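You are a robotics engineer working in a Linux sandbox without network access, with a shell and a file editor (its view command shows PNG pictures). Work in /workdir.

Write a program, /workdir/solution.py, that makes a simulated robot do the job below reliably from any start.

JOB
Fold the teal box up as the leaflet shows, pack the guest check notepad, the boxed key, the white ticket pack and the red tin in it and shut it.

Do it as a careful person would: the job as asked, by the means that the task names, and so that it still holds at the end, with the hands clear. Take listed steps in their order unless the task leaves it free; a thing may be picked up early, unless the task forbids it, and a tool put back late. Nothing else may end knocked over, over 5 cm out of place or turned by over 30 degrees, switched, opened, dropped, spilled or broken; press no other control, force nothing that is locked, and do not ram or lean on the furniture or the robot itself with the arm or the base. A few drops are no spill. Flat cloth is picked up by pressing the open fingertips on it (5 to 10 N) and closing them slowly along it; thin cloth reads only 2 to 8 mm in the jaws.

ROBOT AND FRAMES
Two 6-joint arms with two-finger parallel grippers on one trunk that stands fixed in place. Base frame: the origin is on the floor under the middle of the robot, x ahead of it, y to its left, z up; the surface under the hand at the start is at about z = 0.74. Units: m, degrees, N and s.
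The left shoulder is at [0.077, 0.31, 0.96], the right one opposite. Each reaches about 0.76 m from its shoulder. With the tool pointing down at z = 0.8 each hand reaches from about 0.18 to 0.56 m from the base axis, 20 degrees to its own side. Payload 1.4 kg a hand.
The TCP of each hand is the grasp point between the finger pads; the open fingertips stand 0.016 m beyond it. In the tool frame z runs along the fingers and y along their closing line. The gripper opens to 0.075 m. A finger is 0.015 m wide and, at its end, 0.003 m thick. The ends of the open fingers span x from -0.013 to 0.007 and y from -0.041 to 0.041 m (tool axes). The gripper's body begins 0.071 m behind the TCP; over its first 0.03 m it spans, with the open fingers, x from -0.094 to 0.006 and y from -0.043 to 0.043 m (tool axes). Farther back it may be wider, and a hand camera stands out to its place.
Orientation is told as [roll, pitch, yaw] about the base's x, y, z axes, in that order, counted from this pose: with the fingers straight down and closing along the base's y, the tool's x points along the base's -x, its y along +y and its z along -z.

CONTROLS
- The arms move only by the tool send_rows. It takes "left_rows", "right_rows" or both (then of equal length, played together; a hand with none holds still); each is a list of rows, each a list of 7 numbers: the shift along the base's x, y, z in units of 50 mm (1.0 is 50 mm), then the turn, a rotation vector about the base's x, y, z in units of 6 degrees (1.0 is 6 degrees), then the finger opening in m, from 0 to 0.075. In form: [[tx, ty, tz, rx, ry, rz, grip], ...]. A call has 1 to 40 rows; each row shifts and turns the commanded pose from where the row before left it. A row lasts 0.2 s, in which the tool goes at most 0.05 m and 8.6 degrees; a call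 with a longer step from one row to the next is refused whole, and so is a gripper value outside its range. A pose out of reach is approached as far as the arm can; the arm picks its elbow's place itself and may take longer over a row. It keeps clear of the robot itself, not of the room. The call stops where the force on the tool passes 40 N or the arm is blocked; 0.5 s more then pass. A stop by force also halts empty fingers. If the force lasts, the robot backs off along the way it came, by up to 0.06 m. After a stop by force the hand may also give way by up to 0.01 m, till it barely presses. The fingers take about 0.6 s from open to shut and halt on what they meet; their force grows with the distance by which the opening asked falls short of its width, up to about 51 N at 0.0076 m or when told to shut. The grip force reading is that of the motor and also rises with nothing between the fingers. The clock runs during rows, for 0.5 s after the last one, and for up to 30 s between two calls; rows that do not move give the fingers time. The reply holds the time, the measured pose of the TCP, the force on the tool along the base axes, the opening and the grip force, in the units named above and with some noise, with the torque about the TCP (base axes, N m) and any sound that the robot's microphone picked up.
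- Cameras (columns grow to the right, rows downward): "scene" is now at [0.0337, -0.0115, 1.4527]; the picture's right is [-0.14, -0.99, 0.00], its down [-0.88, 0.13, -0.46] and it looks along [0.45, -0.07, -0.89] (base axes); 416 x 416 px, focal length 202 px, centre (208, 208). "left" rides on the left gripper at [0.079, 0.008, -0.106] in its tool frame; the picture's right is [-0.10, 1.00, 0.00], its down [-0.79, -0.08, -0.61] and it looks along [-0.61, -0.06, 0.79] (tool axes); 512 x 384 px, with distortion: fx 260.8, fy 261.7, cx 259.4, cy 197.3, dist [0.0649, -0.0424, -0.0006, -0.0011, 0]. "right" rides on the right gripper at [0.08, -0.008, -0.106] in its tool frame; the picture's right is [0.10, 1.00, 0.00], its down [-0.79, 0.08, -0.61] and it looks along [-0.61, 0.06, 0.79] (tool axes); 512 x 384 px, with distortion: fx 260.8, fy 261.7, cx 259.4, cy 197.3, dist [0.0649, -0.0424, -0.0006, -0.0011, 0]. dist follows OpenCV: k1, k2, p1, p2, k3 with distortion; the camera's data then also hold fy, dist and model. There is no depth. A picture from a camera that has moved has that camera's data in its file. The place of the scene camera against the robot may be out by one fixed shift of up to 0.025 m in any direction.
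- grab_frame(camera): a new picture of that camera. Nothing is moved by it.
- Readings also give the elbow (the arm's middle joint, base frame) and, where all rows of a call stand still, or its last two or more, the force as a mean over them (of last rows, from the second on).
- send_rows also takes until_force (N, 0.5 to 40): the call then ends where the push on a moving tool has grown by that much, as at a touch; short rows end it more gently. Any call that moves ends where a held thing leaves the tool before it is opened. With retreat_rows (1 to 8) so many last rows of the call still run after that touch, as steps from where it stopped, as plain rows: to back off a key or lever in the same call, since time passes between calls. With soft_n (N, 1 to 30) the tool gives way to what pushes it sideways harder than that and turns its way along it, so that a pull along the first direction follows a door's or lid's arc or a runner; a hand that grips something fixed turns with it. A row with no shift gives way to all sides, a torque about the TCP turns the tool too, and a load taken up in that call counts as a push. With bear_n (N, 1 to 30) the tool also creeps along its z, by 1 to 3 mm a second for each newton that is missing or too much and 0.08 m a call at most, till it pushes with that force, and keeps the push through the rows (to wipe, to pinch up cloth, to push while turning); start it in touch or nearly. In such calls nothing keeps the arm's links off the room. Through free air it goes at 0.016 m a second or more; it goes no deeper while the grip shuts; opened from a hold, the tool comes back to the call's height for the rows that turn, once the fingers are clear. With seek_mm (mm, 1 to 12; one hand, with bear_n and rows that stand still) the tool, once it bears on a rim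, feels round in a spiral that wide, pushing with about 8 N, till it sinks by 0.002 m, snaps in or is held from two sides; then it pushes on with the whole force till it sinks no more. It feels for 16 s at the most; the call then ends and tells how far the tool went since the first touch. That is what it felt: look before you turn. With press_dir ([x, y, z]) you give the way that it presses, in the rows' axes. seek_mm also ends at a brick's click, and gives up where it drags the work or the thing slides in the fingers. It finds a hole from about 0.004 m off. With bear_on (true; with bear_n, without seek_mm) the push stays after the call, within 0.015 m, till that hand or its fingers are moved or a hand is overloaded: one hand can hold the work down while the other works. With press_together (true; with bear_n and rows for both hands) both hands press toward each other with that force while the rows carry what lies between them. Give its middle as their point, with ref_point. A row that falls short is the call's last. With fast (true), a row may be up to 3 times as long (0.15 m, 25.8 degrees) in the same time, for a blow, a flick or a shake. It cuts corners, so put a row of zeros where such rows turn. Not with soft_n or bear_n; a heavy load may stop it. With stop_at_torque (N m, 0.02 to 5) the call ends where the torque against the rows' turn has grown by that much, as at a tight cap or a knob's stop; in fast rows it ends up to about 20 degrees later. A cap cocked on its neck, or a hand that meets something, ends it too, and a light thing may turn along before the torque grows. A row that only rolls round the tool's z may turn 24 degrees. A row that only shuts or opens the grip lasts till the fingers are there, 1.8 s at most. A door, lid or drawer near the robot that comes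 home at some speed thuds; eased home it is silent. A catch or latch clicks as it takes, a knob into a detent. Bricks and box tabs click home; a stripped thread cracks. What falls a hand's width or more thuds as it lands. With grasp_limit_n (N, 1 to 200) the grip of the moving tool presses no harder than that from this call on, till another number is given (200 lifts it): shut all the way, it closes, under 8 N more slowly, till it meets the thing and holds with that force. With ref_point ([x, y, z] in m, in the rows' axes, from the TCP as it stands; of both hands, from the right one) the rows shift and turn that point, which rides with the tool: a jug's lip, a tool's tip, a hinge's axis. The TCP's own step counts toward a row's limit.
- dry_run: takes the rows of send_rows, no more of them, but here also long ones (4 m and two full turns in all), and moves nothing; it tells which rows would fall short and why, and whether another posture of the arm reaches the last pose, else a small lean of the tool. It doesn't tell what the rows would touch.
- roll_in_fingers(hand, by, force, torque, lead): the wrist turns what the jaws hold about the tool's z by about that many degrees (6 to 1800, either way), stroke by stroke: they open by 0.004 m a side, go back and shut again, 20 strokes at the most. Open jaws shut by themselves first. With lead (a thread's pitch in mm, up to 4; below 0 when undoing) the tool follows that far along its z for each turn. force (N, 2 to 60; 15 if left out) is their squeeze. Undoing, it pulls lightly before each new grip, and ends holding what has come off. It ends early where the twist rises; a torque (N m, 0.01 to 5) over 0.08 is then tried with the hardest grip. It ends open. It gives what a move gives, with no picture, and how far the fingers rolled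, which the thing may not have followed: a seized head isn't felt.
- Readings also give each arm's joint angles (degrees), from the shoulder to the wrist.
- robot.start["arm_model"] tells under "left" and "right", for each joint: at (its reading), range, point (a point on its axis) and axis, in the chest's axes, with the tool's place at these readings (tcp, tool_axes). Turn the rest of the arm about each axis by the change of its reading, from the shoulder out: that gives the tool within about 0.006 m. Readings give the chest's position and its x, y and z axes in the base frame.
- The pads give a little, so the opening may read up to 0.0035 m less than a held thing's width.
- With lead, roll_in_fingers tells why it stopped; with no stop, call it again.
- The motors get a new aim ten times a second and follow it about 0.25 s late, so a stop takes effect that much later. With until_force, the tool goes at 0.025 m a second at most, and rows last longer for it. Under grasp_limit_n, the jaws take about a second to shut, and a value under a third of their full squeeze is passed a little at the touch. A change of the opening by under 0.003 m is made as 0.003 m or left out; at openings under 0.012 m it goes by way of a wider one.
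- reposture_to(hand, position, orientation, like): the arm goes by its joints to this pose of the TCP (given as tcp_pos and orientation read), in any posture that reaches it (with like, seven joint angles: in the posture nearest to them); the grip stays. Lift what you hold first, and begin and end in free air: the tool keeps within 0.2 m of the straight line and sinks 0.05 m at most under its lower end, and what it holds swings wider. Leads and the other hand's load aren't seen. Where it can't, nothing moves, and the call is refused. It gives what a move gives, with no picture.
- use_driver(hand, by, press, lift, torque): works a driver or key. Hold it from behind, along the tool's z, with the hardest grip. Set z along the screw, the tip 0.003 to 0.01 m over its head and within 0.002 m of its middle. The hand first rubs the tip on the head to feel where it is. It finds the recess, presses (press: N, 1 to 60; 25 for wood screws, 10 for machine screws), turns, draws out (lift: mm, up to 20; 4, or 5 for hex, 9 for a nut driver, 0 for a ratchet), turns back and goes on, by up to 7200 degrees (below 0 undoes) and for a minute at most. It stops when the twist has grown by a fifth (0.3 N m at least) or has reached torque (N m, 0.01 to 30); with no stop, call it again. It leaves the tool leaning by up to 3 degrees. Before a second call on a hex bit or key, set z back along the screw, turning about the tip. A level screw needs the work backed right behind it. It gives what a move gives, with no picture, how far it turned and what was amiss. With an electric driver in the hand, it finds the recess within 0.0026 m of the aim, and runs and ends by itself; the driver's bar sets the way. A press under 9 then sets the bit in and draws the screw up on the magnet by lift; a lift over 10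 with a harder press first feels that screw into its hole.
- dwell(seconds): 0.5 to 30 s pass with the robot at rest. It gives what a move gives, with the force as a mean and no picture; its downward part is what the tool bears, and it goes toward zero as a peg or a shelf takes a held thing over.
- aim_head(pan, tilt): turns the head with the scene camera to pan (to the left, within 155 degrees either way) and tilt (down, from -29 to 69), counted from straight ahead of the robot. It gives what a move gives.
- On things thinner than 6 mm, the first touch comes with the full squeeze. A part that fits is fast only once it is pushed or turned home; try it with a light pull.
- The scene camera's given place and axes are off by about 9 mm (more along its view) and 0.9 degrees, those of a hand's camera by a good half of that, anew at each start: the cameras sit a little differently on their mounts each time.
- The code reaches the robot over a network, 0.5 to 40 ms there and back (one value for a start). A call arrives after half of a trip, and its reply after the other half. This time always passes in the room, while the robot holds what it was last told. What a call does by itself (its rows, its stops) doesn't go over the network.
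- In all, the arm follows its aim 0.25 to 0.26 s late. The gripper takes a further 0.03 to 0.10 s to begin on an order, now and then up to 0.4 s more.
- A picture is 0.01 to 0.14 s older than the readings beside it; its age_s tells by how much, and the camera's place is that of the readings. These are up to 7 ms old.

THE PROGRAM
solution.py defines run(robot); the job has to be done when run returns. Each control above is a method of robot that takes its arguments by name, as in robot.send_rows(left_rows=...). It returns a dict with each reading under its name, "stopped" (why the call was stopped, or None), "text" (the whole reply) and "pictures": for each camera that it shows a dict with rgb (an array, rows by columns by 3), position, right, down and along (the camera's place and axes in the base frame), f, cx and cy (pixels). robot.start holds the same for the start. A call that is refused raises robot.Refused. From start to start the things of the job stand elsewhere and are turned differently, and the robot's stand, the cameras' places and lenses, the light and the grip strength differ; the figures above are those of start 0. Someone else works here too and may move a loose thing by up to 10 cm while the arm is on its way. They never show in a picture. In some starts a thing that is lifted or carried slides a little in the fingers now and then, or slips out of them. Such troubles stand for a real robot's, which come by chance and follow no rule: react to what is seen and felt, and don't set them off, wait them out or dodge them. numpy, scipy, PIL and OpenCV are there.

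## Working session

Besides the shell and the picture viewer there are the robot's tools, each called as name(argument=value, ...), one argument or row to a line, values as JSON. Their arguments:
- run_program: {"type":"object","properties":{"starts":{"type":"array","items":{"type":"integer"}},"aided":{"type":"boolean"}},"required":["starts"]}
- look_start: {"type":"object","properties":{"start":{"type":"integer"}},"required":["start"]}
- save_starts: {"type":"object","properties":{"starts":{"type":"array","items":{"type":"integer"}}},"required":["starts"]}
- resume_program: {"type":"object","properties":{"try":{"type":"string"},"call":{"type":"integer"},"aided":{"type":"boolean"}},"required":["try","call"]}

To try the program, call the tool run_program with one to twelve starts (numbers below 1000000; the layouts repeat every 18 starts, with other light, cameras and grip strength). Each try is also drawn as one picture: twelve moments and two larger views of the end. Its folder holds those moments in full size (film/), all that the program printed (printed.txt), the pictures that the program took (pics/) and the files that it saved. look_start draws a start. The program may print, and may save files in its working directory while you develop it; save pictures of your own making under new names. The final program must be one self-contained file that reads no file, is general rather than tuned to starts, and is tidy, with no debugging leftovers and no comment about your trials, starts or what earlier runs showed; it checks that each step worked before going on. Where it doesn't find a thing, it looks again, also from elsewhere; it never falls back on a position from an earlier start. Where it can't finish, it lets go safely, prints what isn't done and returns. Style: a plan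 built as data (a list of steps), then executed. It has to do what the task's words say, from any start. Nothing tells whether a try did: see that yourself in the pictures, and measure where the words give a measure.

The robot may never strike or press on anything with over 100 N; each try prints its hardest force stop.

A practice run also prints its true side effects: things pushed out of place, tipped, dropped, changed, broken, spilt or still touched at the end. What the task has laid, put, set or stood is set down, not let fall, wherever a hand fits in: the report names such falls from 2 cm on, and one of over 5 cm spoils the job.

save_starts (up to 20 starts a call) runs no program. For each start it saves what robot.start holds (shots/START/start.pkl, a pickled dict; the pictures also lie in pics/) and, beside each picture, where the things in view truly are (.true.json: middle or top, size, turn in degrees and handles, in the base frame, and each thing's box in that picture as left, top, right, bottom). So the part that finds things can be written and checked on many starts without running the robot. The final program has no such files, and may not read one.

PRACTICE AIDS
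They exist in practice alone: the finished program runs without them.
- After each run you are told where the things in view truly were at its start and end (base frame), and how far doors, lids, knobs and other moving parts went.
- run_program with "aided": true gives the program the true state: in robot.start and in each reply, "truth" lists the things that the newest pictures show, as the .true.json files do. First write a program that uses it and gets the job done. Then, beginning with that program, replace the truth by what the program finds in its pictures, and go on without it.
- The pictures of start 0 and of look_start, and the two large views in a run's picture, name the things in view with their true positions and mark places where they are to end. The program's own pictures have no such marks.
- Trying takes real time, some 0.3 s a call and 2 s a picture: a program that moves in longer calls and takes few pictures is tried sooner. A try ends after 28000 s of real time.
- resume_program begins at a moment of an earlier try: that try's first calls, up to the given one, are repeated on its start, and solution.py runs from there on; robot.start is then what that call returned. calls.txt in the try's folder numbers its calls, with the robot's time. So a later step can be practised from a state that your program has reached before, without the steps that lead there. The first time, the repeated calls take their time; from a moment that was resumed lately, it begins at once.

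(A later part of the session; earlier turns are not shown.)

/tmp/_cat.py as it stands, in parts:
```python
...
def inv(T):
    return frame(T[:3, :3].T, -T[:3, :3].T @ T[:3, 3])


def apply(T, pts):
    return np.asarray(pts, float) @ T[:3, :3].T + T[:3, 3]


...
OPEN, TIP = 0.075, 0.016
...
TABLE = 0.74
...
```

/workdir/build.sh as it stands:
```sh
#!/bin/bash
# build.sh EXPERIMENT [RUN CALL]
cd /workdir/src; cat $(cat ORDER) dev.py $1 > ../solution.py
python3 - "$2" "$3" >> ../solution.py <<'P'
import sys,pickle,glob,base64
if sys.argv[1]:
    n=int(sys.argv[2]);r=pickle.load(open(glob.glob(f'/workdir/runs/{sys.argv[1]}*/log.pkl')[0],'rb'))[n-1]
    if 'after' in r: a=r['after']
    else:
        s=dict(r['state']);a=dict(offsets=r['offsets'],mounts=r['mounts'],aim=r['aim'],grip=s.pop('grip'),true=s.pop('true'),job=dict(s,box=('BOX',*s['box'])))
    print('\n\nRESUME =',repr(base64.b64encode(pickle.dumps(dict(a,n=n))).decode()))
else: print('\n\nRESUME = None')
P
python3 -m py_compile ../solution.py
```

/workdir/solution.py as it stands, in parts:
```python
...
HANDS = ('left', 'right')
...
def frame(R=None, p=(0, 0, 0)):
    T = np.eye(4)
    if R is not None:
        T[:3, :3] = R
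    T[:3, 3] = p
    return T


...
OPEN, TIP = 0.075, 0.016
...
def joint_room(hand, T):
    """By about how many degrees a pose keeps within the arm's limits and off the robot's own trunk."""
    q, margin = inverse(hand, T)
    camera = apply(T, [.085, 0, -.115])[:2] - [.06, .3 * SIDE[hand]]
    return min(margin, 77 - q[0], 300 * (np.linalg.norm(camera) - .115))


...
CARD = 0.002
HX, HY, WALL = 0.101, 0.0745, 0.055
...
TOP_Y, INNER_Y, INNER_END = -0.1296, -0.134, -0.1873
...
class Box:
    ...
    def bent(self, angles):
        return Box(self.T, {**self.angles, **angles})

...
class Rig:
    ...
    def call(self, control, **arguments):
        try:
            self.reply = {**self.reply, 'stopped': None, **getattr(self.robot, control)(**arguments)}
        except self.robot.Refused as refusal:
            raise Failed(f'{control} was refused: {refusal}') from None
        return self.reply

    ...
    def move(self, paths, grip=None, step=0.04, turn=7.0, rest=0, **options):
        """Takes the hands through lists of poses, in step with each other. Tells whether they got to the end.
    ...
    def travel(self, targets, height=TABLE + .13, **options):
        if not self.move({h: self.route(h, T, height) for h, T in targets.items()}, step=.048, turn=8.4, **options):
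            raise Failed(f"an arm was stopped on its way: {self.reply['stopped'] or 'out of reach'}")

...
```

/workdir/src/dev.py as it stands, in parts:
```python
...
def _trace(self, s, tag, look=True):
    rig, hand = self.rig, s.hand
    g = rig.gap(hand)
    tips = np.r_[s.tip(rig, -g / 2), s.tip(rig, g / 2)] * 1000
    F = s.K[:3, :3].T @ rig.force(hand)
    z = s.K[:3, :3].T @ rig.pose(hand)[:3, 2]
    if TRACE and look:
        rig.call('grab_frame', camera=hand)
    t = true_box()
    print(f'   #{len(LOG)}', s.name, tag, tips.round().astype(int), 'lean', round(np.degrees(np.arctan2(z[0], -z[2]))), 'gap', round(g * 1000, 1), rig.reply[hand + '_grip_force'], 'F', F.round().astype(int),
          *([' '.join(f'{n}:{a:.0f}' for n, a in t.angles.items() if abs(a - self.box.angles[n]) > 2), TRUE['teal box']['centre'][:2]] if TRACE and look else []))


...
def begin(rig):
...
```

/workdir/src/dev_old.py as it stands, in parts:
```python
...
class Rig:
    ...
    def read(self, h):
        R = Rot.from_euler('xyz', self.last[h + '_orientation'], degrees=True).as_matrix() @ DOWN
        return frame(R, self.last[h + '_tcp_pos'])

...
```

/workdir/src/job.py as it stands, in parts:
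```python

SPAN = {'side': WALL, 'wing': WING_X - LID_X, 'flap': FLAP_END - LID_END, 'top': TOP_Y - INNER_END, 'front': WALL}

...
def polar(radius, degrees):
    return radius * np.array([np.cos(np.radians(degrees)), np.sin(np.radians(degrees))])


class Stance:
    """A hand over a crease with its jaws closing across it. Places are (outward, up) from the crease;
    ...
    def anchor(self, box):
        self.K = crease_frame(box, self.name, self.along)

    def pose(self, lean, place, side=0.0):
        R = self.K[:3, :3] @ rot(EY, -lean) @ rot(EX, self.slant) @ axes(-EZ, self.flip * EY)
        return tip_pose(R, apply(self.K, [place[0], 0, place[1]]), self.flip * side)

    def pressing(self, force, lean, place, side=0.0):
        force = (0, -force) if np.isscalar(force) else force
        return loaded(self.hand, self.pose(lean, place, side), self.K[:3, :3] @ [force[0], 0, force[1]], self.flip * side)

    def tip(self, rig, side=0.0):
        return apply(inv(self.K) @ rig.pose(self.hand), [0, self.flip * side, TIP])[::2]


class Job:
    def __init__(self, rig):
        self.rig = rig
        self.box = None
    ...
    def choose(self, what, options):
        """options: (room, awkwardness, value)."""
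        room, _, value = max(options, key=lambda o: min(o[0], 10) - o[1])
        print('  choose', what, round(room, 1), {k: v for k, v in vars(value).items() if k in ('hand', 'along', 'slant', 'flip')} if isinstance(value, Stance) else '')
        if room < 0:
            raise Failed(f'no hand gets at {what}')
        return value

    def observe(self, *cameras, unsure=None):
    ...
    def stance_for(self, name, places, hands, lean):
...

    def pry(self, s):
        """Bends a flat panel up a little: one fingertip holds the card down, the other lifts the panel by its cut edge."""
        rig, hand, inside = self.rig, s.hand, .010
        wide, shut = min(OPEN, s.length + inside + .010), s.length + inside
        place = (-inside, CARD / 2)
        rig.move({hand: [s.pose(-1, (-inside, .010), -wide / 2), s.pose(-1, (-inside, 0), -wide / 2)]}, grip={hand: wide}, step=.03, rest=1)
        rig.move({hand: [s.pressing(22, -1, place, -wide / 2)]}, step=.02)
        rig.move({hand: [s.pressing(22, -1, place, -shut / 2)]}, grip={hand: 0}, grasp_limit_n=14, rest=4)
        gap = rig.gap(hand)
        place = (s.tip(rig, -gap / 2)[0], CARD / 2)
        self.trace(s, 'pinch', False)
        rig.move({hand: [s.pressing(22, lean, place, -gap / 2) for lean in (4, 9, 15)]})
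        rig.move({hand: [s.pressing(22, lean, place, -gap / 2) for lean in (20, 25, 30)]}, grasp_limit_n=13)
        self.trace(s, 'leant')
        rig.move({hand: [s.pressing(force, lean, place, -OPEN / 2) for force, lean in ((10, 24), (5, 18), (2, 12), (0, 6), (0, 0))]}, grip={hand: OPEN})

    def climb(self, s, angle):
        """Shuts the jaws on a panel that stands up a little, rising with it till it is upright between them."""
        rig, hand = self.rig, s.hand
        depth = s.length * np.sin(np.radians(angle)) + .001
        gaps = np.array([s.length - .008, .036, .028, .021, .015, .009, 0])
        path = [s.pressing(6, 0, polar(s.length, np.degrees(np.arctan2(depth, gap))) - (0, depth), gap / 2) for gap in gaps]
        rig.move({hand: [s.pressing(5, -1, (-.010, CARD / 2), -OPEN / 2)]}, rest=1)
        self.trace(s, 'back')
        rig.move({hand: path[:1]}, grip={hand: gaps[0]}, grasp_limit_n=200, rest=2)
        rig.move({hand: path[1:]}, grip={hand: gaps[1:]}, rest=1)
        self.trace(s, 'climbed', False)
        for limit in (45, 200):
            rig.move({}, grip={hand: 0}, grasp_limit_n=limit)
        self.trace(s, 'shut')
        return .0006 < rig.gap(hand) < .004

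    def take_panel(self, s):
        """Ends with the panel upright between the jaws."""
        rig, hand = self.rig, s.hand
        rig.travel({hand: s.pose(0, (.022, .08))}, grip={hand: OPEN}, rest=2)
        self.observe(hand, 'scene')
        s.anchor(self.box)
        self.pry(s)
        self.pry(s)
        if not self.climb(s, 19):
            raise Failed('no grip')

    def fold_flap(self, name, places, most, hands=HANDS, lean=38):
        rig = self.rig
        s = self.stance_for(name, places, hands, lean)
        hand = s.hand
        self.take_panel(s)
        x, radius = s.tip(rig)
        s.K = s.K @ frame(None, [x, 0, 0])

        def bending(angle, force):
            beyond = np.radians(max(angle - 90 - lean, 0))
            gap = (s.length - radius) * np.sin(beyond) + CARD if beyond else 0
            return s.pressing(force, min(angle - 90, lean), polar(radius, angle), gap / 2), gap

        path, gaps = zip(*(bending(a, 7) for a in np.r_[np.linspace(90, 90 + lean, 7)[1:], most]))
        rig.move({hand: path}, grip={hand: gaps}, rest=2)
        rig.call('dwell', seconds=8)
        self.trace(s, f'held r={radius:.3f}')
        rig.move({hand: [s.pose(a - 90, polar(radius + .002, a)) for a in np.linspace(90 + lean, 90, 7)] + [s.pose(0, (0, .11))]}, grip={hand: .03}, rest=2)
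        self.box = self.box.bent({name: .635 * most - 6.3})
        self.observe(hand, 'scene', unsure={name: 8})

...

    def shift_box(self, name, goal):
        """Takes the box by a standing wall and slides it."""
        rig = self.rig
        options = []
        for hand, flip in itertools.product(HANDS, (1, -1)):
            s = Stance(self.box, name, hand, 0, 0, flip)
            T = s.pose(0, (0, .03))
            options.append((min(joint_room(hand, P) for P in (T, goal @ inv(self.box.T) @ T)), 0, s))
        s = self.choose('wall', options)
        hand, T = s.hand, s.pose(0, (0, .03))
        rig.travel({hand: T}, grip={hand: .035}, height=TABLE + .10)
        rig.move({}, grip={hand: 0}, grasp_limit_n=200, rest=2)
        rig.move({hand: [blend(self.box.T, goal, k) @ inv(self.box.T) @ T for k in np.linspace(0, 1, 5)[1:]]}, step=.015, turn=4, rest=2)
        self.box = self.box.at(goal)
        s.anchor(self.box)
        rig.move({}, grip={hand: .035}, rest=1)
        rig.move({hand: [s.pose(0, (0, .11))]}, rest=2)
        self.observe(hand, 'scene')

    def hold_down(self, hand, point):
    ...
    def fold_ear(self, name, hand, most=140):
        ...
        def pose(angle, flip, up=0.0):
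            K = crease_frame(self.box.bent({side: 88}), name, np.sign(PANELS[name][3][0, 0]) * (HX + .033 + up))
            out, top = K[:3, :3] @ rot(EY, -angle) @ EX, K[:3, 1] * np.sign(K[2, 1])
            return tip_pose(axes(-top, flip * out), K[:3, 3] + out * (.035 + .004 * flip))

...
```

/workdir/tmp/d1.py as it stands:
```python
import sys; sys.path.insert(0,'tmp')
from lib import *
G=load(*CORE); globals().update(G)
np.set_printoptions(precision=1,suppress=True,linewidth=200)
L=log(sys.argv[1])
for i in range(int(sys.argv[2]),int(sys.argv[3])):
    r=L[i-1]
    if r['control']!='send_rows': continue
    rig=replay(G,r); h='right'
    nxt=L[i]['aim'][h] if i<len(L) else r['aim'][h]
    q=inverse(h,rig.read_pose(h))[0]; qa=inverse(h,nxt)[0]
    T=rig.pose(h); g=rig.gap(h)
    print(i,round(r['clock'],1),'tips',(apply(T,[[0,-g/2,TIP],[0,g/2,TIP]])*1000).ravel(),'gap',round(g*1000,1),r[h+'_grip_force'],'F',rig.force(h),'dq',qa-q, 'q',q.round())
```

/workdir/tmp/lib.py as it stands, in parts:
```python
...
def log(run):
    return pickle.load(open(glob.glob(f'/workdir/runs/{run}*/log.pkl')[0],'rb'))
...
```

View /workdir/tmp/a.png

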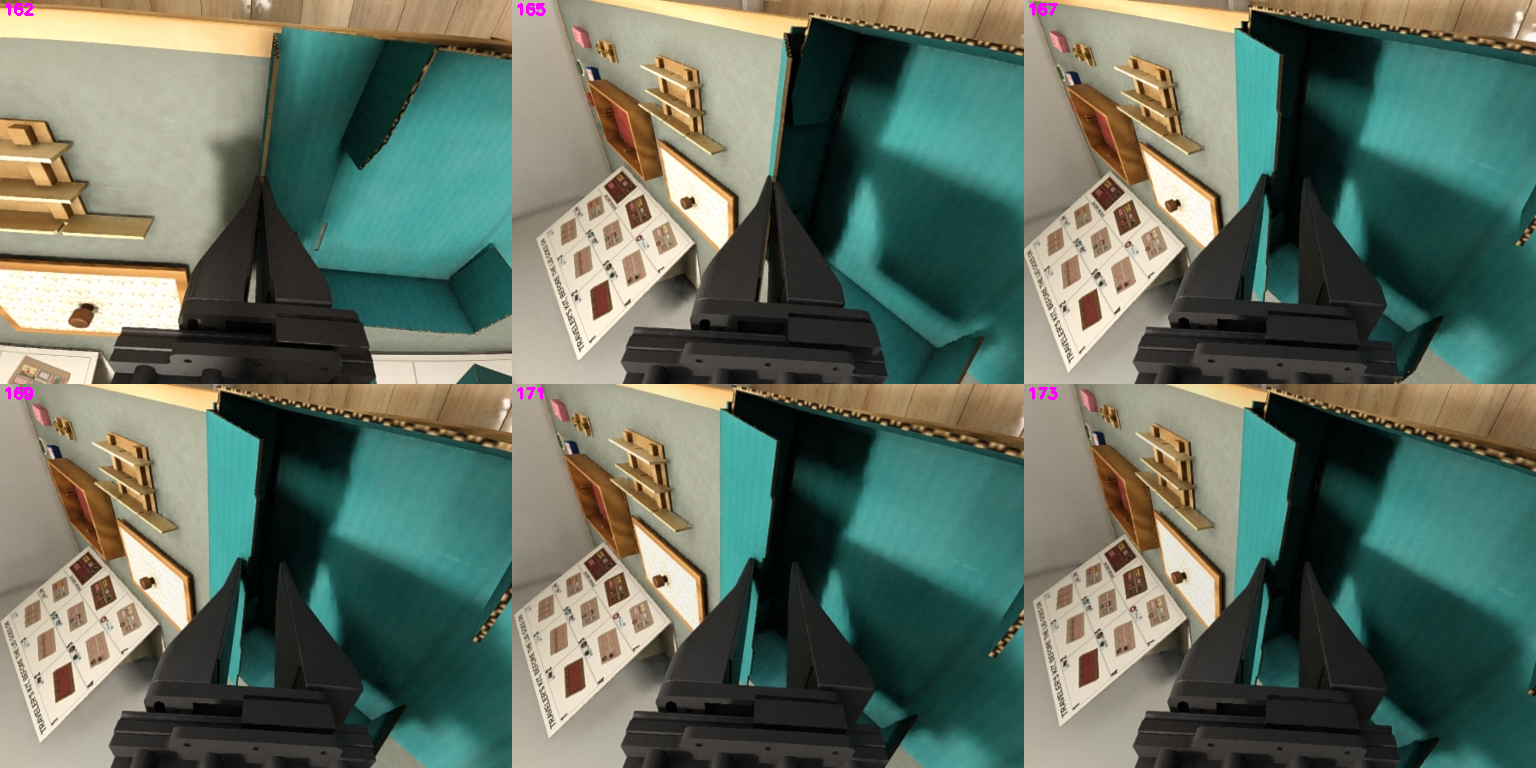

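```bash
cd /workdir && cat src/e8.py src/e10.py && python3 - <<'P'
import re
s=open('src/job.py').read()
a=s.index("    def fold_flap(");b=s.index("    def shift_box(")
new='''    def bend(self, s, most, lean, seconds=8):
        """Bends the panel in the jaws far over, so that it springs back to about upright. Ends with open jaws round it."""
        rig, hand = self.rig, s.hand
        x, radius = s.tip(rig)
        s.K = s.K @ frame(None, [x, 0, 0])

        def bending(angle, force):
            beyond = np.radians(max(angle - 90 - lean, 0))
            gap = (s.length - radius) * np.sin(beyond) + CARD if beyond else 0
            return s.pressing(force, min(angle - 90, lean), polar(radius, angle), gap / 2), gap

        path, gaps = zip(*(bending(a, 7) for a in np.r_[np.linspace(90, 90 + lean, 7)[1:], np.linspace(90 + lean, most, 3)[1:]]))
        rig.move({hand: path}, grip={hand: gaps}, rest=2)
        rig.call('dwell', seconds=seconds)
        self.trace(s, f'held r={radius:.3f}')
        rig.move({hand: [s.pose(a - 90, polar(radius + .002, a)) for a in np.linspace(90 + lean, 90, 7)]}, grip={hand: .03})

    def fold_flap(self, name, places, most, hands=HANDS, lean=38, seconds=8):
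        rig = self.rig
        s = self.stance_for(name, places, hands, lean)
        hand = s.hand
        self.take_panel(s)
        self.bend(s, most, lean, seconds)
        rig.move({hand: [s.pose(0, (0, .11))]}, rest=2)
        self.box = self.box.bent({name: .635 * most - 6.3})
        self.observe(hand, 'scene', unsure={name: 8})

    def raise_front(self, hands):
        rig = self.rig
        s = self.stance_for('inner', (0, -.015, .015, -.034, .034), hands, 0)
        hand = s.hand
        self.take_panel(s, 25)
        self.bend(s, 160, 36)
        radius = .032
        rig.move({hand: [s.pose(0, (0, radius))]}, rest=1)
        self.trace(s, 'upright')
        rig.move({}, grip={hand: 0}, grasp_limit_n=200, rest=2)
        s.name = 'front'
        s.anchor(self.box)
        way = [(5, 98), (15, 108), (30, 120), (45, 130), (60, 138), (75, 143), (85, 145)]
        path = [s.pressing(polar(-3, f) + polar(f / 70, f + 90), w - 90, polar(WALL + .0044, f) + polar(radius, w)) for f, w in way]
        rig.move({hand: path}, rest=2)
        rig.call('dwell', seconds=6)
        self.trace(s, 'raised')
        rig.move({hand: [s.pose(w - 90, polar(WALL + .0044, f) + polar(radius, w)) for f, w in ((70, 140), (50, 132))]})
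        rig.move({}, grip={hand: .025}, rest=1)
        rig.move({hand: [s.pose(42, polar(WALL + .0044, 50) + polar(.075, 132)), s.pose(0, (.01, .15))]}, rest=2)
        self.box = self.box.bent({'front': 48, 'inner': 82})
        self.observe(hand, 'scene', unsure={'front': 10, 'inner': 10})

    def roll_front(self, hand):
        rig = self.rig
        s = self.choose('roll', [(min(joint_room(hand, s.pose(lean, (0, .05))) for lean in (0, -35)), 0, s)
                                 for flip in (1, -1) for s in [Stance(self.box, 'front', hand, .01 * flip, 0, flip)]])
        start = self.box.angles['front']

        def behind(angle, lean):
            corner = polar(WALL + .0044, angle) + polar(.0015, angle - 90)
            return corner + polar(.012, min(lean + 90, angle) + 180 if lean + 90 < angle - 90 else max(lean + 90, angle) + 180)

        first = behind(start, 0) + (.008, 0)
        rig.travel({hand: s.pose(0, first + (0, .07), OPEN / 2)}, grip={hand: OPEN})
        rig.move({hand: [s.pose(0, first, OPEN / 2)]}, step=.025, rest=1)
        self.trace(s, 'behind')
        way = list(zip(np.linspace(start, 90, 6), (0, 0, -5, -15, -25, -35)))
        rig.move({hand: [s.pressing((-k * .4, -.5), lean, behind(a, lean), OPEN / 2) for k, (a, lean) in enumerate(way)]}, step=.01, rest=1)
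        self.trace(s, 'up')
        radius, hinge = .034, np.array([-.002, WALL + .004])
        for angle in (155, 180, 200, 220, 240, 255, 270):
            inner = hinge + polar(radius, angle) + polar(.002, angle - 90)
            outer = np.array([.0015, min(.046, inner[1])])
            gap = np.linalg.norm(inner - outer)
            lean = -np.degrees(np.arcsin((inner[1] - outer[1]) / gap))
            rig.move({hand: [s.pressing((-1.5, -3), lean, outer, gap / 2)]}, grip={hand: gap if angle < 270 else 0}, step=.01, rest=1, grasp_limit_n=200)
            self.trace(s, f'rolled {angle}')
        rig.move({}, grip={hand: .035}, rest=1)
        self.trace(s, 'opened')
        rig.move({hand: [s.pose(0, (-.002, .12))]}, rest=2)
        self.box = self.box.bent({'front': 90, 'top': 90, 'inner': 90})
        self.observe(hand, 'scene')

'''
s=s[:a]+new+s[b:]
s=s.replace("'top': TOP_Y - INNER_END","'inner': INNER_Y - INNER_END")
s=s.replace("def pry(self, s):","def pry(self, s, most):").replace("for lean in (4, 9, 15)]","for lean in np.array([.13, .3, .5]) * most]").replace("for lean in (20, 25, 30)]","for lean in np.array([.67, .83, 1]) * most]")
s=s.replace("((10, 24), (5, 18), (2, 12), (0, 6), (0, 0))]","zip((10, 5, 2, 0, 0), np.array([.8, .6, .4, .2, 0]) * most)]")
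s=s.replace("def take_panel(self, s):","def take_panel(self, s, lean=30):").replace("self.pry(s)","self.pry(s, lean)")
s=s.replace("polar(.012, min(lean + 90, angle) + 180 if lean + 90 < angle - 90 else max(lean + 90, angle) + 180)","polar(.012, max(lean + 90, angle) + 180)")
open('src/job.py','w').write(s)
P
tail -30 runs/020_start0/solution.py | cut -c1-200; grep -n "def main" -A14 runs/019_start0/solution.py | cut -c1-200
```

```text
def main(rig):
    rig.travel({h: rig.park_pose(h) for h in HANDS})
    rig.look('scene')
    box = true_box()
    rng = np.random.default_rng(1)
    lens = rig.look('right')
    rim = apply(box.T, RIM_POINT[~RIM_CREASE])
    mount = inv(lens.tool) @ lens.told
    n = 0
    while n < 45:
        x, y, z = rng.uniform([.2, -.5, .08], [.56, .1, .25])
        T = frame(leaning('right', (x, y), *rng.uniform([-35, -50, -105], [45, 50, 105])), (x, y, TABLE + z))
        body = apply(T, np.vstack(hand_parts(OPEN)))
        if inverse('right', T)[1] < 8 or body[:, 0].max() > rim[:, 0].max() or body[:, 2].min() < TABLE + .05 or np.hypot(*apply(T, (0, 0, -.2))[:2]) < .2:
            continue
        P = apply(inv(T @ mount), rim)
        if np.mean(sample(lens.free, lens.pixels(P)[None])[0] > 0) < .5:
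            continue
        n += 1
        try:
            rig.travel({'right': T}, rest=3)
        except Failed:
            continue
        rig.look('right')


def main(rig):
    job = begin(rig)
    hand = 'right'
    for name, along, flip in (('top', -.02, 1), ('wing-', .215, -1)):
        length = SPAN[name.rstrip('+-')]
        inside, wide = .012, min(OPEN, length + .018)
        K = crease_frame(job.box, name, along)
        flip = max((1, -1), key=lambda f: joint_room(hand, tip_pose(on_crease(K, 0, 0, f), K[:3, 3])))
        def pose(lean, gap, z=CARD / 2):
            return tip_pose(on_crease(K, lean, 0, flip), apply(K, [-inside, 0, z]), -flip * gap / 2)
        rig.travel({hand: pose(0, wide, .06)}, grip={hand: wide}, rest=2)
        print(name, rig.joints(hand).round())
        for press, pinch, lean in ((24, 13, -3), (24, 13, -1), (24, 9, -1), (32, 13, -1), (16, 9, -1), (32, 17, -1)):
            rig.move({hand: [pose(0, wide, .06)]}, grip={hand: wide}, rest=2)
            job.observe(hand)
            K = crease_frame(job.box, name, along)
            rig.move({hand: [pose(-1.5, wide, .012), pose(-1.5, wide, 0)]}, step=.03, rest=1)
            job.trace(hand, K, flip, 'touch', False)
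            rig.move({hand: [loaded(hand, pose(lean, wide), -press * EZ, -flip * wide / 2)]}, step=.02, rest=1)
            job.trace(hand, K, flip, f'press {press} {lean}', False)
            rig.move({hand: [loaded(hand, pose(lean, length + inside), -press * EZ, -flip * (length + inside) / 2)]}, grip={hand: 0}, grasp_limit_n=pinch, rest=4)
            job.trace(hand, K, flip, f'pinch {pinch}', False)
            rig.move({hand: [pose(-1.5, wide)]}, grip={hand: wide}, rest=1)
          *([' '.join(f'{n}:{a:.0f}' for n, a in t.angles.items() if abs(a - self.box.angles[n]) > 2), TRUE['teal box']['centre'][:2]] if TRACE and look else []))


USE_TRUE_ANGLES = True
TRACE = True
Job.observe = _obs
Job.trace = _trace


def begin(rig):
    job = JOB[0] = Job(rig)
    if RESUME:
        import base64
        r = pickle.loads(base64.b64decode(RESUME))
        rig.offsets, rig.mounts, rig.aim, rig.grip = r['offsets'], r['mounts'], r['aim'], r['grip']
        TRUE.update(r['true'])
        vars(job).update({k: Box(*v[1:]) if isinstance(v, tuple) and len(v) == 3 and isinstance(v[0], str) else v for k, v in r['job'].items()})
        LOG.extend({'control': 'none', 'text': ''} for _ in range(r['n']))
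    return job


def main(rig):
    job = begin(rig)
    job.fold_flap('side+', (0, -.03, .03), 147)
    job.hold_down('left', (-.03, .26))
    for ear in ('front ear+', 'back ear+', 'back ear-', 'front ear-'):
        job.fold_ear(ear, 'right')


RESUME = 'gASVuRkAAAAAAAB9lCiMB29mZnNldHOUfZQojARsZWZ0lIwWbnVtcHkuX2NvcmUubXVsdGlhcnJheZSMDF9yZWNvbnN0cnVjdJSTlIwFbnVtcHmUjAduZGFycmF5lJOUSwCFlEMBYpSHlFKUKEsBSwaFlGgHjAVkdHlwZZSTlIwCZjiUiYiHlFKUKEsDjA
993:def main(rig):
994-    job = begin(rig)
995-    job.fold_flap('side-', (0, -.03, .03), 147)
996-    job.shift_box('side-', frame(None, [.405, -.29, TABLE]))
997-    job.fold_flap('side+', (0, -.03, .03), 147)
998-    job.hold_down('left', (-.03, .26))
999-    for ear in ('front ear+', 'back ear+', 'back ear-', 'front ear-'):
1000-        job.fold_ear(ear, 'right')
1001-
1002-
1003-RESUME = 'gASVXxkAAAAAAAB9lCiMB29mZnNldHOUfZQojARsZWZ0lIwWbnVtcHkuX2NvcmUubXVsdGlhcnJheZSMDF9yZWNvbnN0cnVjdJSTlIwFbnVtcHmUjAduZGFycmF5lJOUSwCFlEMBYpSHlFKUKEsBSwaFlGgHjAVkdHlwZZSTlIwCZjiUiYiHlFKUK
```

```bash
cd /workdir && cat > src/e9.py <<'P'


def main(rig):
    job = begin(rig)
    job.fold_flap('side-', (0, -.03, .03), 158)
    job.shift_box('side-', frame(None, [.405, -.29, TABLE]))
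    job.fold_flap('side+', (0, -.03, .03), 152, seconds=25)
    job.hold_down('left', (-.03, .26))
    for ear in ('front ear+', 'back ear+', 'back ear-', 'front ear-'):
        job.fold_ear(ear, 'right', 146)
    job.raise_front(['right'])
    job.roll_front('right')
P
./build.sh e9.py 014 36
```

```text
(no output)
```

resume_program(
  try="014_start0",
  call=36,
  aided=true,
)

```text
start 0: the program ran to its end; ended at 159 s after 62 calls; force stops 0; side effects: none; picture: runs/022_start0/film.png
truly, at the start (base frame, m): teal box middle [0.442, -0.293, 0.741], turned -3.0 degrees; guest check notepad middle [0.525, 0.176, 0.748], turned 109.0 degrees; teal box inside top [0.442, -0.292, 0.742], turned -3.0 degrees; boxed key middle [0.41, 0.143, 0.748], turned -101.0 degrees; white ticket pack middle [0.635, 0.149, 0.748], turned 20.0 degrees; red tin middle [0.408, 0.257, 0.748], turned 173.0 degrees; teal box left back ear middle [0.318, -0.186, 0.741], turned to 0.0 degrees (shut 90.0, open 0.0); teal box left lid wing middle [0.332, -0.084, 0.741], turned to 0.0 degrees (shut 90.0, open 0.0); teal box left side middle [0.313, -0.288, 0.741], turned to 0.0 degrees (shut 90.0, open 0.0); teal box back wall middle [0.446, -0.191, 0.741], turned to -0.0 degrees (shut 90.0, open 0.0); teal box lid middle [0.451, -0.093, 0.741], turned to 0.0 degrees (shut 90.0, open 0.0); teal box left front ear middle [0.309, -0.389, 0.741], turned to -0.0 degrees (shut 90.0, open 0.0); teal box lid flap middle [0.455, 0.001, 0.741], turned to -0.0 degrees (shut 90.0, open 0.0); teal box front wall middle [0.437, -0.396, 0.741], turned to -0.0 degrees (shut 90.0, open 0.0); teal box right back ear middle [0.575, -0.198, 0.741], turned to 0.0 degrees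 (shut 90.0, open 0.0); teal box right lid wing middle [0.57, -0.095, 0.741], turned to 0.0 degrees (shut 90.0, open 0.0)
truly, at the end (base frame, m): teal box middle [0.412, -0.288, 0.741], turned 0.0 degrees; guest check notepad middle [0.525, 0.176, 0.748], turned 109.0 degrees; teal box inside top [0.412, -0.287, 0.742], turned 0.0 degrees; boxed key middle [0.41, 0.143, 0.748], turned -101.0 degrees; white ticket pack middle [0.635, 0.149, 0.748], turned 20.0 degrees; red tin middle [0.408, 0.257, 0.748], turned 173.0 degrees; teal box right side middle [0.54, -0.289, 0.741], turned to 0.0 degrees (shut 90.0, open 0.0); teal box right front ear middle [0.54, -0.391, 0.741], turned to 0.3 degrees (shut 90.0, open 0.0); teal box right back ear middle [0.541, -0.188, 0.741], turned to 0.3 degrees (shut 90.0, open 0.0); teal box front wall middle [0.411, -0.391, 0.741], turned to 0.0 degrees (shut 90.0, open 0.0); teal box back wall middle [0.412, -0.186, 0.741], turned to -0.0 degrees (shut 90.0, open 0.0); teal box wall top middle [0.411, -0.421, 0.741], turned to 0.0 degrees (shut 90.0, open 0.0); teal box inner wall middle [0.411, -0.45, 0.741], turned to -0.0 degrees (shut 90.0, open 0.0); teal box left side middle [0.309, -0.288, 0.769], turned to 87.0 degrees (shut 90.0, open 0.0); teal box right lid wing middle [0.532, -0.085, 0.741], turned to 0.1 degrees (shut 90.0, open 0.0); teal box left front ear middle [0.307, -0.389, 0.768], turned to -4.0 degrees (shut 90.0, open 0.0)
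truly, parts that move: teal box left back ear turns from 90 (shut) to 0 (open) degrees: 0 at the start, -17.4 to 0.1 on the way, -4.4 at the end; teal box left lid wing turns from 90 (shut) to 0 (open) degrees: 0 at the start, 0 to 0.1 on the way, 0.1 at the end; teal box left side turns from 90 (shut) to 0 (open) degrees: 0 at the start, 0 to 148.4 on the way, 87 at the end; teal box back wall turns from 90 (shut) to 0 (open) degrees: -0 at the start, -0 to 0.2 on the way, -0 at the end; teal box lid turns from 90 (shut) to 0 (open) degrees: 0 at the start, -0.2 to 0 on the way, -0 at the end; teal box left front ear turns from 90 (shut) to 0 (open) degrees: -0 at the start, -17.1 to -0 on the way, -4 at the end; teal box lid flap turns from 90 (shut) to 0 (open) degrees: -0 at the start, -0 to -0 on the way, -0 at the end; teal box front wall turns from 90 (shut) to 0 (open) degrees: -0 at the start, -0 to 0.2 on the way, 0 at the end
  choose side- 4.0 {'hand': 'right', 'along': 0, 'slant': 0, 'flip': -1}
  see #39 [ 0.447 -0.296] -2.8 share 0.88 err [ 2  0 -2  0] 
   #42 side- pinch [-6  0 62  0] lean 0 gap 68.2 12.9 F [ 2  0 22]
   #45 side- leant [-9  2 29 22] lean 27 gap 43.7 0.0 F [ 2  1 20] side-:6 [0.44, -0.294]
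   #49 side- pinch [-6  0 63  0] lean 0 gap 69.1 13.2 F [ 2  1 22]
   #52 side- leant [-4  2 45 30] lean 29 gap 56.4 5.9 F [-3  1 21] side-:40 [0.444, -0.295]
   #55 side- back [-2  1 73  3] lean 1 gap 74.7 0.1 F [2 0 9] side-:17 [0.446, -0.294]
   #57 side- climbed [-7 39 -4 39] lean -1 gap 2.5 6.8 F [3 1 8]
   #60 side- shut [-8 39 -7 39] lean -1 gap 1.2 51.2 F [0 1 6] side-:88 [0.454, -0.293]
   #63 side- held r=0.039 [-41  15 -34  21] lean 39 gap 9.3 2.0 F [2 0 8] side-:148 front ear-:-17 back ear-:-17 [0.454, -0.294]
  ! 64 ['bend', 'fold_flap', 'main']  ['right hand out of reach, approached as far as the arm can: row 2 (row 2: joint 4 at its end (1 is at the shoulder); short by 0.01 m and 1.0 degrees)']
  see #67 [ 0.474 -0.294] -0.5 share 0.86 err [ 3 -1 -1  0] side-:81/88 front ear-:0/-4 back ear-:-0/-4
  choose wall 36.5 {'hand': 'right', 'along': 0, 'slant': 0, 'flip': 1}
  see #74 [ 0.41  -0.289] -0.7 share 0.81 err [ 1  1 -1 -1] 
  choose side+ 23.9 {'hand': 'right', 'along': 0, 'slant': 0, 'flip': 1}
  see #77 [ 0.411 -0.29 ] -0.5 share 0.77 err [ 2  1 -1  0] side-:84/88
   #80 side+ pinch [-5  0 55  0] lean 0 gap 59.2 11.7 F [ 0  0 22]
   #83 side+ leant [-8 -1 12  9] lean 26 gap 21.7 0.1 F [-3  0 24]  [0.409, -0.288]
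   #87 side+ pinch [-4  0 54  0] lean 0 gap 58.0 8.2 F [-3  0 21]
   #90 side+ leant [-4 -1 -4 -1] lean 25 gap 0.0 17.7 F [-5  0 22]  [0.416, -0.289]
   #93 side+ back [ 2  2 77  5] lean 2 gap 74.7 0.0 F [ 1 -1  7]  [0.416, -0.289]
   #95 side+ climbed [-6 13 -6 13] lean -1 gap 0.0 37.7 F [1 0 0]
   #98 side+ shut [-6 13 -6 13] lean -1 gap 0.0 37.4 F [2 0 1]  [0.412, -0.288]
Traceback (most recent call last):
  File "solution.py", line 821, in fold_flap
    self.take_panel(s)
    ~~~~~~~~~~~~~~~^^^
  File "solution.py", line 798, in take_panel
    raise Failed('no grip')
<run_path>.Failed: no grip
```

```bash
cd /workdir && for r in 016 017 018 019 020; do echo == $r; grep -E "pinch|leant|back \[|touch|press" runs/${r}_start0/printed.txt | cut -c1-150 | head -44; done
```

```text
== 016
   #40 side- touch [-9  3 60  0] gap 69.1 0.1 F [1 1 1]
   #41 side- press [-1 -2 68 -3] gap 69.1 0.0 F [ 0 -1 25]
   #42 side- 0 pinch [-2 -1 64 -4] gap 66.0 13.8 F [ 2 -1 23]
   #44 side- 0 leant [-4  2 43 34] gap 56.1 6.2 F [ 1  1 24] {'side-': 39} [0.443, -0.294]
   #46 side- 0 back [ 1  1 76  0] gap 75.0 0.1 F [ 0  1 14] {'side-': 15} [0.445, -0.294]
   #47 side- 1 pinch [ 8 -1 63 -2] gap 55.2 6.7 F [-1 -1 25]
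   #49 side- 1 leant [ 1  2 43 30] gap 50.5 8.1 F [ 1  0 24] {'side-': 51} [0.443, -0.294]
   #51 side- 1 back [ 5  1 79  0] gap 74.4 0.0 F [ 0  2 14] {'side-': 19} [0.443, -0.294]
   #67 side+ touch [-6  8 63  5] gap 69.1 0.0 F [-7  0  3]
   #68 side+ press [-9  3 59  0] gap 68.2 0.1 F [-5 -2 25]
   #69 side+ 0 pinch [ 1  2 56  1] gap 54.2 9.7 F [-2 -1 23]
   #71 side+ 0 leant [-9 -4 36 23] gap 52.4 7.8 F [-2 -1 28] {'side+': 36} [0.449, -0.292]
   #73 side+ 0 back [-13  -7  62 -12] gap 75.0 0.1 F [ 4 -2  8] {'side+': 12} [0.449, -0.292]
   #74 side+ 1 pinch [ 4  2 57  1] gap 52.4 10.7 F [-1 -1 24]
   #76 side+ 1 leant [ 3  8 43 35] gap 48.0 0.2 F [ 1 -1  1] {'side+': 17} [0.452, -0.292]
   #78 side+ 1 back [-10  -7  64 -11] gap 75.0 0.0 F [ 0 -1 13] {'side+': 14} [0.452, -0.292]
== 017
   #40 touch [-11   2  64   1] gap 75.0 0.1 F [0 0 1]
   #41 press 24 -3 [-8 -1 67 -2] gap 75.0 0.1 F [-3 -1 24]
   #42 pinch 13 [-5 -1 63 -2] gap 68.8 11.3 F [-1  0 24]
   #46 touch [-12   2  63   1] gap 74.7 0.1 F [ 0  0 -1]
   #47 press 24 -1 [-11  -2  64  -3] gap 74.7 0.1 F [-1  0 23]
   #48 pinch 13 [-11  -2  59  -3] gap 70.7 8.3 F [ 0  0 22]
   #52 touch [-12   3  62   1] gap 74.7 0.0 F [0 1 0]
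   #53 press 24 -1 [-11  -2  64  -3] gap 75.0 0.2 F [-1  0 23]
   #54 pinch 9 [-11  -2  59  -3] gap 70.7 6.6 F [ 1  1 22]
   #58 touch [-12   2  63   1] gap 74.7 0.1 F [0 0 1]
   #59 press 32 -1 [-11  -3  64  -3] gap 74.7 0.1 F [ 0  0 30]
   #60 pinch 13 [-11  -3  59  -4] gap 70.4 13.5 F [ 0  1 30]
   #64 touch [-12   4  63   3] gap 75.0 0.0 F [-1  0  0]
   #65 press 16 -1 [-12  -1  63  -2] gap 75.0 0.1 F [-1  0 16]
   #66 pinch 9 [-11  -1  59  -2] gap 70.7 7.3 F [ 0  1 15]
   #70 touch [-11   4  63   2] gap 74.7 0.0 F [0 0 0]
   #71 press 32 -1 [-11  -3  64  -4] gap 74.7 0.0 F [ 0  0 29]
   #72 pinch 17 [-11  -3  59  -4] gap 70.1 14.5 F [ 0  1 29]
   #77 touch [-13   2  53   0] gap 66.0 0.0 F [0 1 0]
   #78 press 24 -3 [-8 -2 57 -3] gap 65.4 0.0 F [-6 -2 23]
   #79 pinch 13 [-6 -2 54 -3] gap 60.1 8.1 F [-2  1 24]
   #83 touch [-14   3  53   2] gap 66.3 0.0 F [1 0 0]
   #84 press 24 -1 [-11  -1  56  -2] gap 66.3 0.2 F [ 0  1 22]
   #85 pinch 13 [-11  -1  48  -2] gap 59.2 14.2 F [ 1  0 22]
   #89 touch [-12   2  54   1] gap 66.3 0.0 F [0 1 0]
   #90 press 24 -1 [-10  -1  56  -2] gap 66.3 0.1 F [ 1  0 23]
   #91 pinch 9 [-10  -1  49  -2] gap 58.3 11.2 F [-1 -1 22]
   #95 touch [-14   2  53   1] gap 66.3 0.1 F [0 0 2]
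   #96 press 32 -1 [-9 -5 58 -5] gap 66.3 0.2 F [-1  0 30]
   #97 pinch 13 [-8 -5 53 -5] gap 60.5 9.8 F [ 0  0 28]
   #101 touch [-15   3  52   2] gap 66.7 0.1 F [0 0 0]
   #102 press 16 -1 [-12   0  55  -1] gap 66.7 0.9 F [ 0  0 15]
   #103 pinch 9 [-12   0  48  -1] gap 60.1 12.4 F [ 0  0 15]
   #107 touch [-13   2  54   0] gap 66.3 0.1 F [0 0 0]
   #108 press 32 -1 [-6 -6 60 -6] gap 66.3 0.3 F [ 0  1 30]
   #109 pinch 17 [-6 -5 52 -5] gap 58.6 15.3 F [ 0  1 29]
== 018
   #41 side- press [-7 -1 68 -1] lean 0 gap 75.0 0.0 F [ 0 -1 22]
   #42 side- pinch [-9 -1 62 -1] lean 0 gap 70.7 10.2 F [ 4 -1 23]
   #44 side- leant [-7  2 34 28] lean 33 gap 48.7 0.0 F [ 1 -2 20] {'side-': 16} [0.442, -0.294]
   #46 side- back [-4  1 71  1] lean 0 gap 74.7 0.2 F [ 1  2 11] {'side-': 16} [0.442, -0.294]
== 019
   #41 side- press [-7 -1 68 -1] lean 0 gap 75.0 0.0 F [ 0 -1 23]
   #42 side- pinch [-7 -1 61 -1] lean 0 gap 68.2 12.8 F [ 0 -1 21]
   #45 side- leant [-12   2  41  36] lean 33 gap 62.9 1.8 F [ 1  0 20] {'side-': 43} [0.441, -0.294]
   #47 side- back [-8  1 67  0] lean -1 gap 75.0 0.0 F [-1  1  9] {'side-': 16} [0.441, -0.294]
   #71 side+ press [-12  -1  63  -2] lean -1 gap 75.0 0.1 F [ 3  0 21]
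   #72 side+ pinch [-12   0  56  -2] lean -1 gap 68.2 9.8 F [-1  0 20]
   #75 side+ leant [-19  -3  33  31] lean 33 gap 61.4 0.1 F [-2  0 22] {'side+': 11} [0.407, -0.291]
   #77 side+ back [-11   1  64   1] lean 0 gap 75.0 0.0 F [-5  1  8] {'side+': 11} [0.406, -0.291]
== 020
   #71 side+ press [-12   0  63  -2] lean -1 gap 75.0 0.0 F [ 1  1 21]
   #72 side+ pinch [-12  -1  56  -2] lean -1 gap 68.2 9.4 F [ 1  1 21]
   #75 side+ leant [-19  -3  32  30] lean 33 gap 60.5 0.0 F [-2 -1 22] side+:10 [0.405, -0.291]
   #77 side+ back [-10   1  65   0] lean 0 gap 75.0 0.1 F [-2  0  7] side+:10 [0.405, -0.291]
```

```bash
cd /workdir && python3 tmp/d1.py 022 76 92; python3 - <<'P'
import sys; sys.path.insert(0,'tmp')
from lib import *
L=log('022')
print(L[79]['text']); print(L[80]['text'])
P
```

```text
78 136.3 tips [ 508.6 -292.5  743.2  583.6 -293.1  744.8] gap 75.0 0.0 F [-1.2  1.1  3. ] dq [ 0.2  1.5 -1.8  2.6 -0.   0.2] q [-5. 60. 65. 55. 88. 84.]
79 137.7 tips [ 507.6 -294.   740.4  582.6 -294.5  741.4] gap 75.0 0.1 F [-1.6  0.3 23.4] dq [ 0.2  7.5  1.4 -3.   4.8  0.3] q [-5. 61. 65. 55. 89. 84.]
80 139.2 tips [ 507.8 -293.4  740.4  567.  -293.7  740.5] gap 59.2 11.7 F [ 0.5  0.2 22.1] dq [ 0.1  7.3  1.8 -3.2  4.8  0.4] q [-5. 60. 67. 55. 89. 84.]
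81 140.4 tips [ 506.5 -292.3  740.4  548.6 -292.   750.7] gap 43.4 0.1 F [-2.1 -1.6 26.9] dq [-0.   7.1  2.6  3.9  4.8 -0.7] q [-5. 46. 95. 27. 88. 83.]
82 141.6 tips [ 504.9 -291.7  739.5  524.3 -291.5  749.2] gap 21.7 0.1 F [-2.8 -0.4 24.5] dq [ 0.2  6.7  2.9 10.2  5.1 -1.6] q [ -6.  39. 116.   1.  86.  83.]
84 143.7 tips [ 511.8 -292.1  743.2  586.4 -292.9  745.2] gap 74.7 0.2 F [-6.9  0.3  2.9] dq [ 0.3  1.1 -1.5  1.9  0.4  0.2] q [-5. 61. 64. 55. 88. 84.]
85 144.8 tips [ 508.4 -291.4  743.3  583.1 -292.1  744.3] gap 74.7 0.0 F [ 0.4 -0.5  2.4] dq [ 0.2  1.  -1.   1.8  0.4  0.2] q [-5. 61. 64. 56. 88. 84.]
86 146.2 tips [ 507.2 -294.2  740.3  582.2 -295.   740.9] gap 75.0 0.1 F [-0.4 -0.3 21.9] dq [ 0.3  7.2  1.9 -3.6  5.1  0.3] q [-5. 61. 64. 56. 88. 84.]
87 147.7 tips [ 508.2 -293.3  740.4  566.2 -293.7  740.3] gap 58.0 8.2 F [-2.9 -0.2 21.5] dq [ 0.2  7.1  2.1 -3.6  5.1  0.4] q [-5. 60. 67. 55. 88. 84.]
88 149.1 tips [ 507.3 -292.4  740.4  545.6 -292.3  749.4] gap 39.4 0.1 F [-3.2 -0.1 23.1] dq [ 0.1  6.9  2.9  3.5  5.1 -0.7] q [-5. 46. 95. 28. 88. 83.]
89 151.1 tips [ 508.3 -292.9  739.4  508.3 -292.9  739.4] gap 0.0 17.7 F [-5.1  0.  22.1] dq [ 0.5  6.4  2.5  9.8  5.3 -1.3] q [ -6.  39. 116.   2.  86.  82.]
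91 153.1 tips [ 514.8 -291.7  743.3  589.8 -292.3  746.2] gap 75.0 0.0 F [-4.2  0.   1.5] dq [ 0.2  1.2 -1.6  2.6  0.3  0.2] q [-5. 61. 64. 55. 88. 84.]
clock: 139.2
left_tcp_pos: [0.2364, 0.4444, 1.0032]
left_orientation: [-1.5, 1.5, 30.0]
left_contact_force: [0.1, 0.0, -0.1]
left_mean force: [-0.26, -0.1, -0.27]
left_wrist_torque: [0.03, 0.01, -0.01]
left_finger_gap: 0.075
left_grip_force: 0.0
left_joint angles: [-38.6, 1.5, 0.0, 98.1, 82.1, 88.8, -8.5]
left_elbow: [0.081, 0.3169, 1.2238]
right_tcp_pos: [0.5311, -0.2917, 0.7554]
right_orientation: [-1.4, 1.4, -88.6]
right_contact_force: [0.5, 0.2, 22.1]
right_mean force: [-0.07, -0.45, 22.61]
right_wrist_torque: [0.0, 0.64, 0.02]
right_finger_gap: 0.0592
right_grip_force: 11.7
right_joint angles: [-4.8, 59.6, 0.0, 67.3, 54.6, 88.7, 83.8]
right_elbow: [0.3072, -0.3212, 1.0941]
right joints allow a turn about the tool's z of: [30.0, -210.0]
chest position: [-0.0005, 0.0002, 0.9599]
chest axes: [[1.0, 0.0, 0.0004], [0.0, 1.0, -0.0002], [-0.0004, 0.0002, 1.0]]
head pan, tilt: [-9.9, 60.1]
clock: 140.4
left_tcp_pos: [0.2365, 0.4443, 1.0032]
left_orientation: [-1.5, 1.5, 30.0]
left_contact_force: [0.5, 0.5, -0.4]
left_wrist_torque: [0.05, 0.01, 0.01]
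left_finger_gap: 0.075
left_grip_force: 0.0
left_joint angles: [-38.6, 1.5, 0.0, 98.1, 82.1, 88.8, -8.5]
left_elbow: [0.081, 0.3169, 1.2238]
right_tcp_pos: [0.5181, -0.2902, 0.7585]
right_orientation: [12.2, 0.6, -87.8]
right_contact_force: [-2.1, -1.6, 26.9]
right_wrist_torque: [-0.12, 0.57, 0.04]
right_finger_gap: 0.0434
right_grip_force: 0.1
right_joint angles: [-5.0, 45.8, 0.0, 94.8, 27.4, 87.9, 83.1]
right_elbow: [0.2679, -0.3181, 1.144]
right joints allow a turn about the tool's z of: [30.0, -210.0]
chest position: [-0.0006, 0.0002, 0.9599]
chest axes: [[1.0, 0.0, 0.0005], [0.0, 1.0, -0.0002], [-0.0005, 0.0002, 1.0]]
head pan, tilt: [-9.9, 60.1]
```

```bash
cd /workdir && python3 - <<'P'
s=open('src/job.py').read()
a=s.index("    def pry(");b=s.index("    def climb(")
new='''    def pry(self, s, most):
        """Bends a flat panel up a little: one fingertip holds the card down, the other lifts the panel by its cut edge."""
        rig, hand = self.rig, s.hand
        wide, shut = min(OPEN, s.length + .021), s.length + .008
        inner = np.array([-.011, 0])
        rig.move({hand: [s.pose(-3, inner + (0, z), -wide / 2) for z in (.012, .001)]}, grip={hand: wide}, step=.03, rest=1)
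        rig.move({hand: [s.pressing(10, -3, inner + (wide / 2, 0))]}, step=.02)
        self.trace(s, 'down', False)
        rig.move({hand: [s.pressing(10, -2.5, inner + (shut / 2 + .002, 0))]}, grip={hand: shut}, grasp_limit_n=200, rest=2)
        self.trace(s, 'met', False)
        gap = rig.gap(hand)
        s.K = s.K @ frame(None, [s.tip(rig, gap / 2)[0] - s.length, 0, 0])
        place, level = s.tip(rig, -gap / 2), s.lean(rig)
        rig.move({hand: [s.pressing(22, level - 1, place, -gap / 2)]}, step=.02)
        rig.move({}, grip={hand: 0}, grasp_limit_n=12, rest=2)
        self.trace(s, 'pinch', False)
        rig.move({hand: [s.pressing(22, lean, place, -gap / 2) for lean in np.array([.13, .3, .5]) * most]})
        self.trace(s, 'half', False)
        rig.move({hand: [s.pressing(22, lean, place, -gap / 2) for lean in np.array([.67, .83, 1]) * most]}, grasp_limit_n=11)
        self.trace(s, 'leant')
        rig.move({hand: [s.pressing(force, lean, place, -OPEN / 2) for force, lean in zip((10, 5, 2, 0, 0), np.array([.8, .6, .4, .2, 0]) * most)]}, grip={hand: OPEN})

'''
s=s[:a]+new+s[b:]
s=s.replace('''        return apply(inv(self.K) @ rig.pose(self.hand), [0, self.flip * side, TIP])[::2]
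''','''        return apply(inv(self.K) @ rig.pose(self.hand), [0, self.flip * side, TIP])[::2]

    def lean(self, rig):
        out, up = self.tip(rig, .01) - self.tip(rig)
        return np.degrees(np.arctan2(up, out))
''')
open('src/job.py','w').write(s)
s=open('src/dev.py').read()
s=s.replace("'lean', round(np.degrees(np.arctan2(z[0], -z[2])))","'lean', round(s.lean(rig), 1)")
open('src/dev.py','w').write(s)
P
cat > src/e11.py <<'P'


def main(rig):
    job = begin(rig)
    for name, places in (('side+', (0, -.03, .03)), ('inner', (0, -.03, .03)), ('wing+', (.22,)), ('wing-', (.22,)), ('flap', (0, -.03, .03))):
        try:
            s = job.stance_for(name, places, ['right'], 0)
            hand = s.hand
            rig.travel({hand: s.pose(0, (.022, .08))}, grip={hand: OPEN}, rest=2)
            job.observe(hand, 'scene')
            s.anchor(job.box)
            job.pry(s, 32)
            job.trace(s, 'after')
            rig.move({hand: [s.pose(0, (.022, .08))]})
        except Failed as e:
            print(e)
P
./build.sh e11.py 022 74
```

```text
(no output)
```

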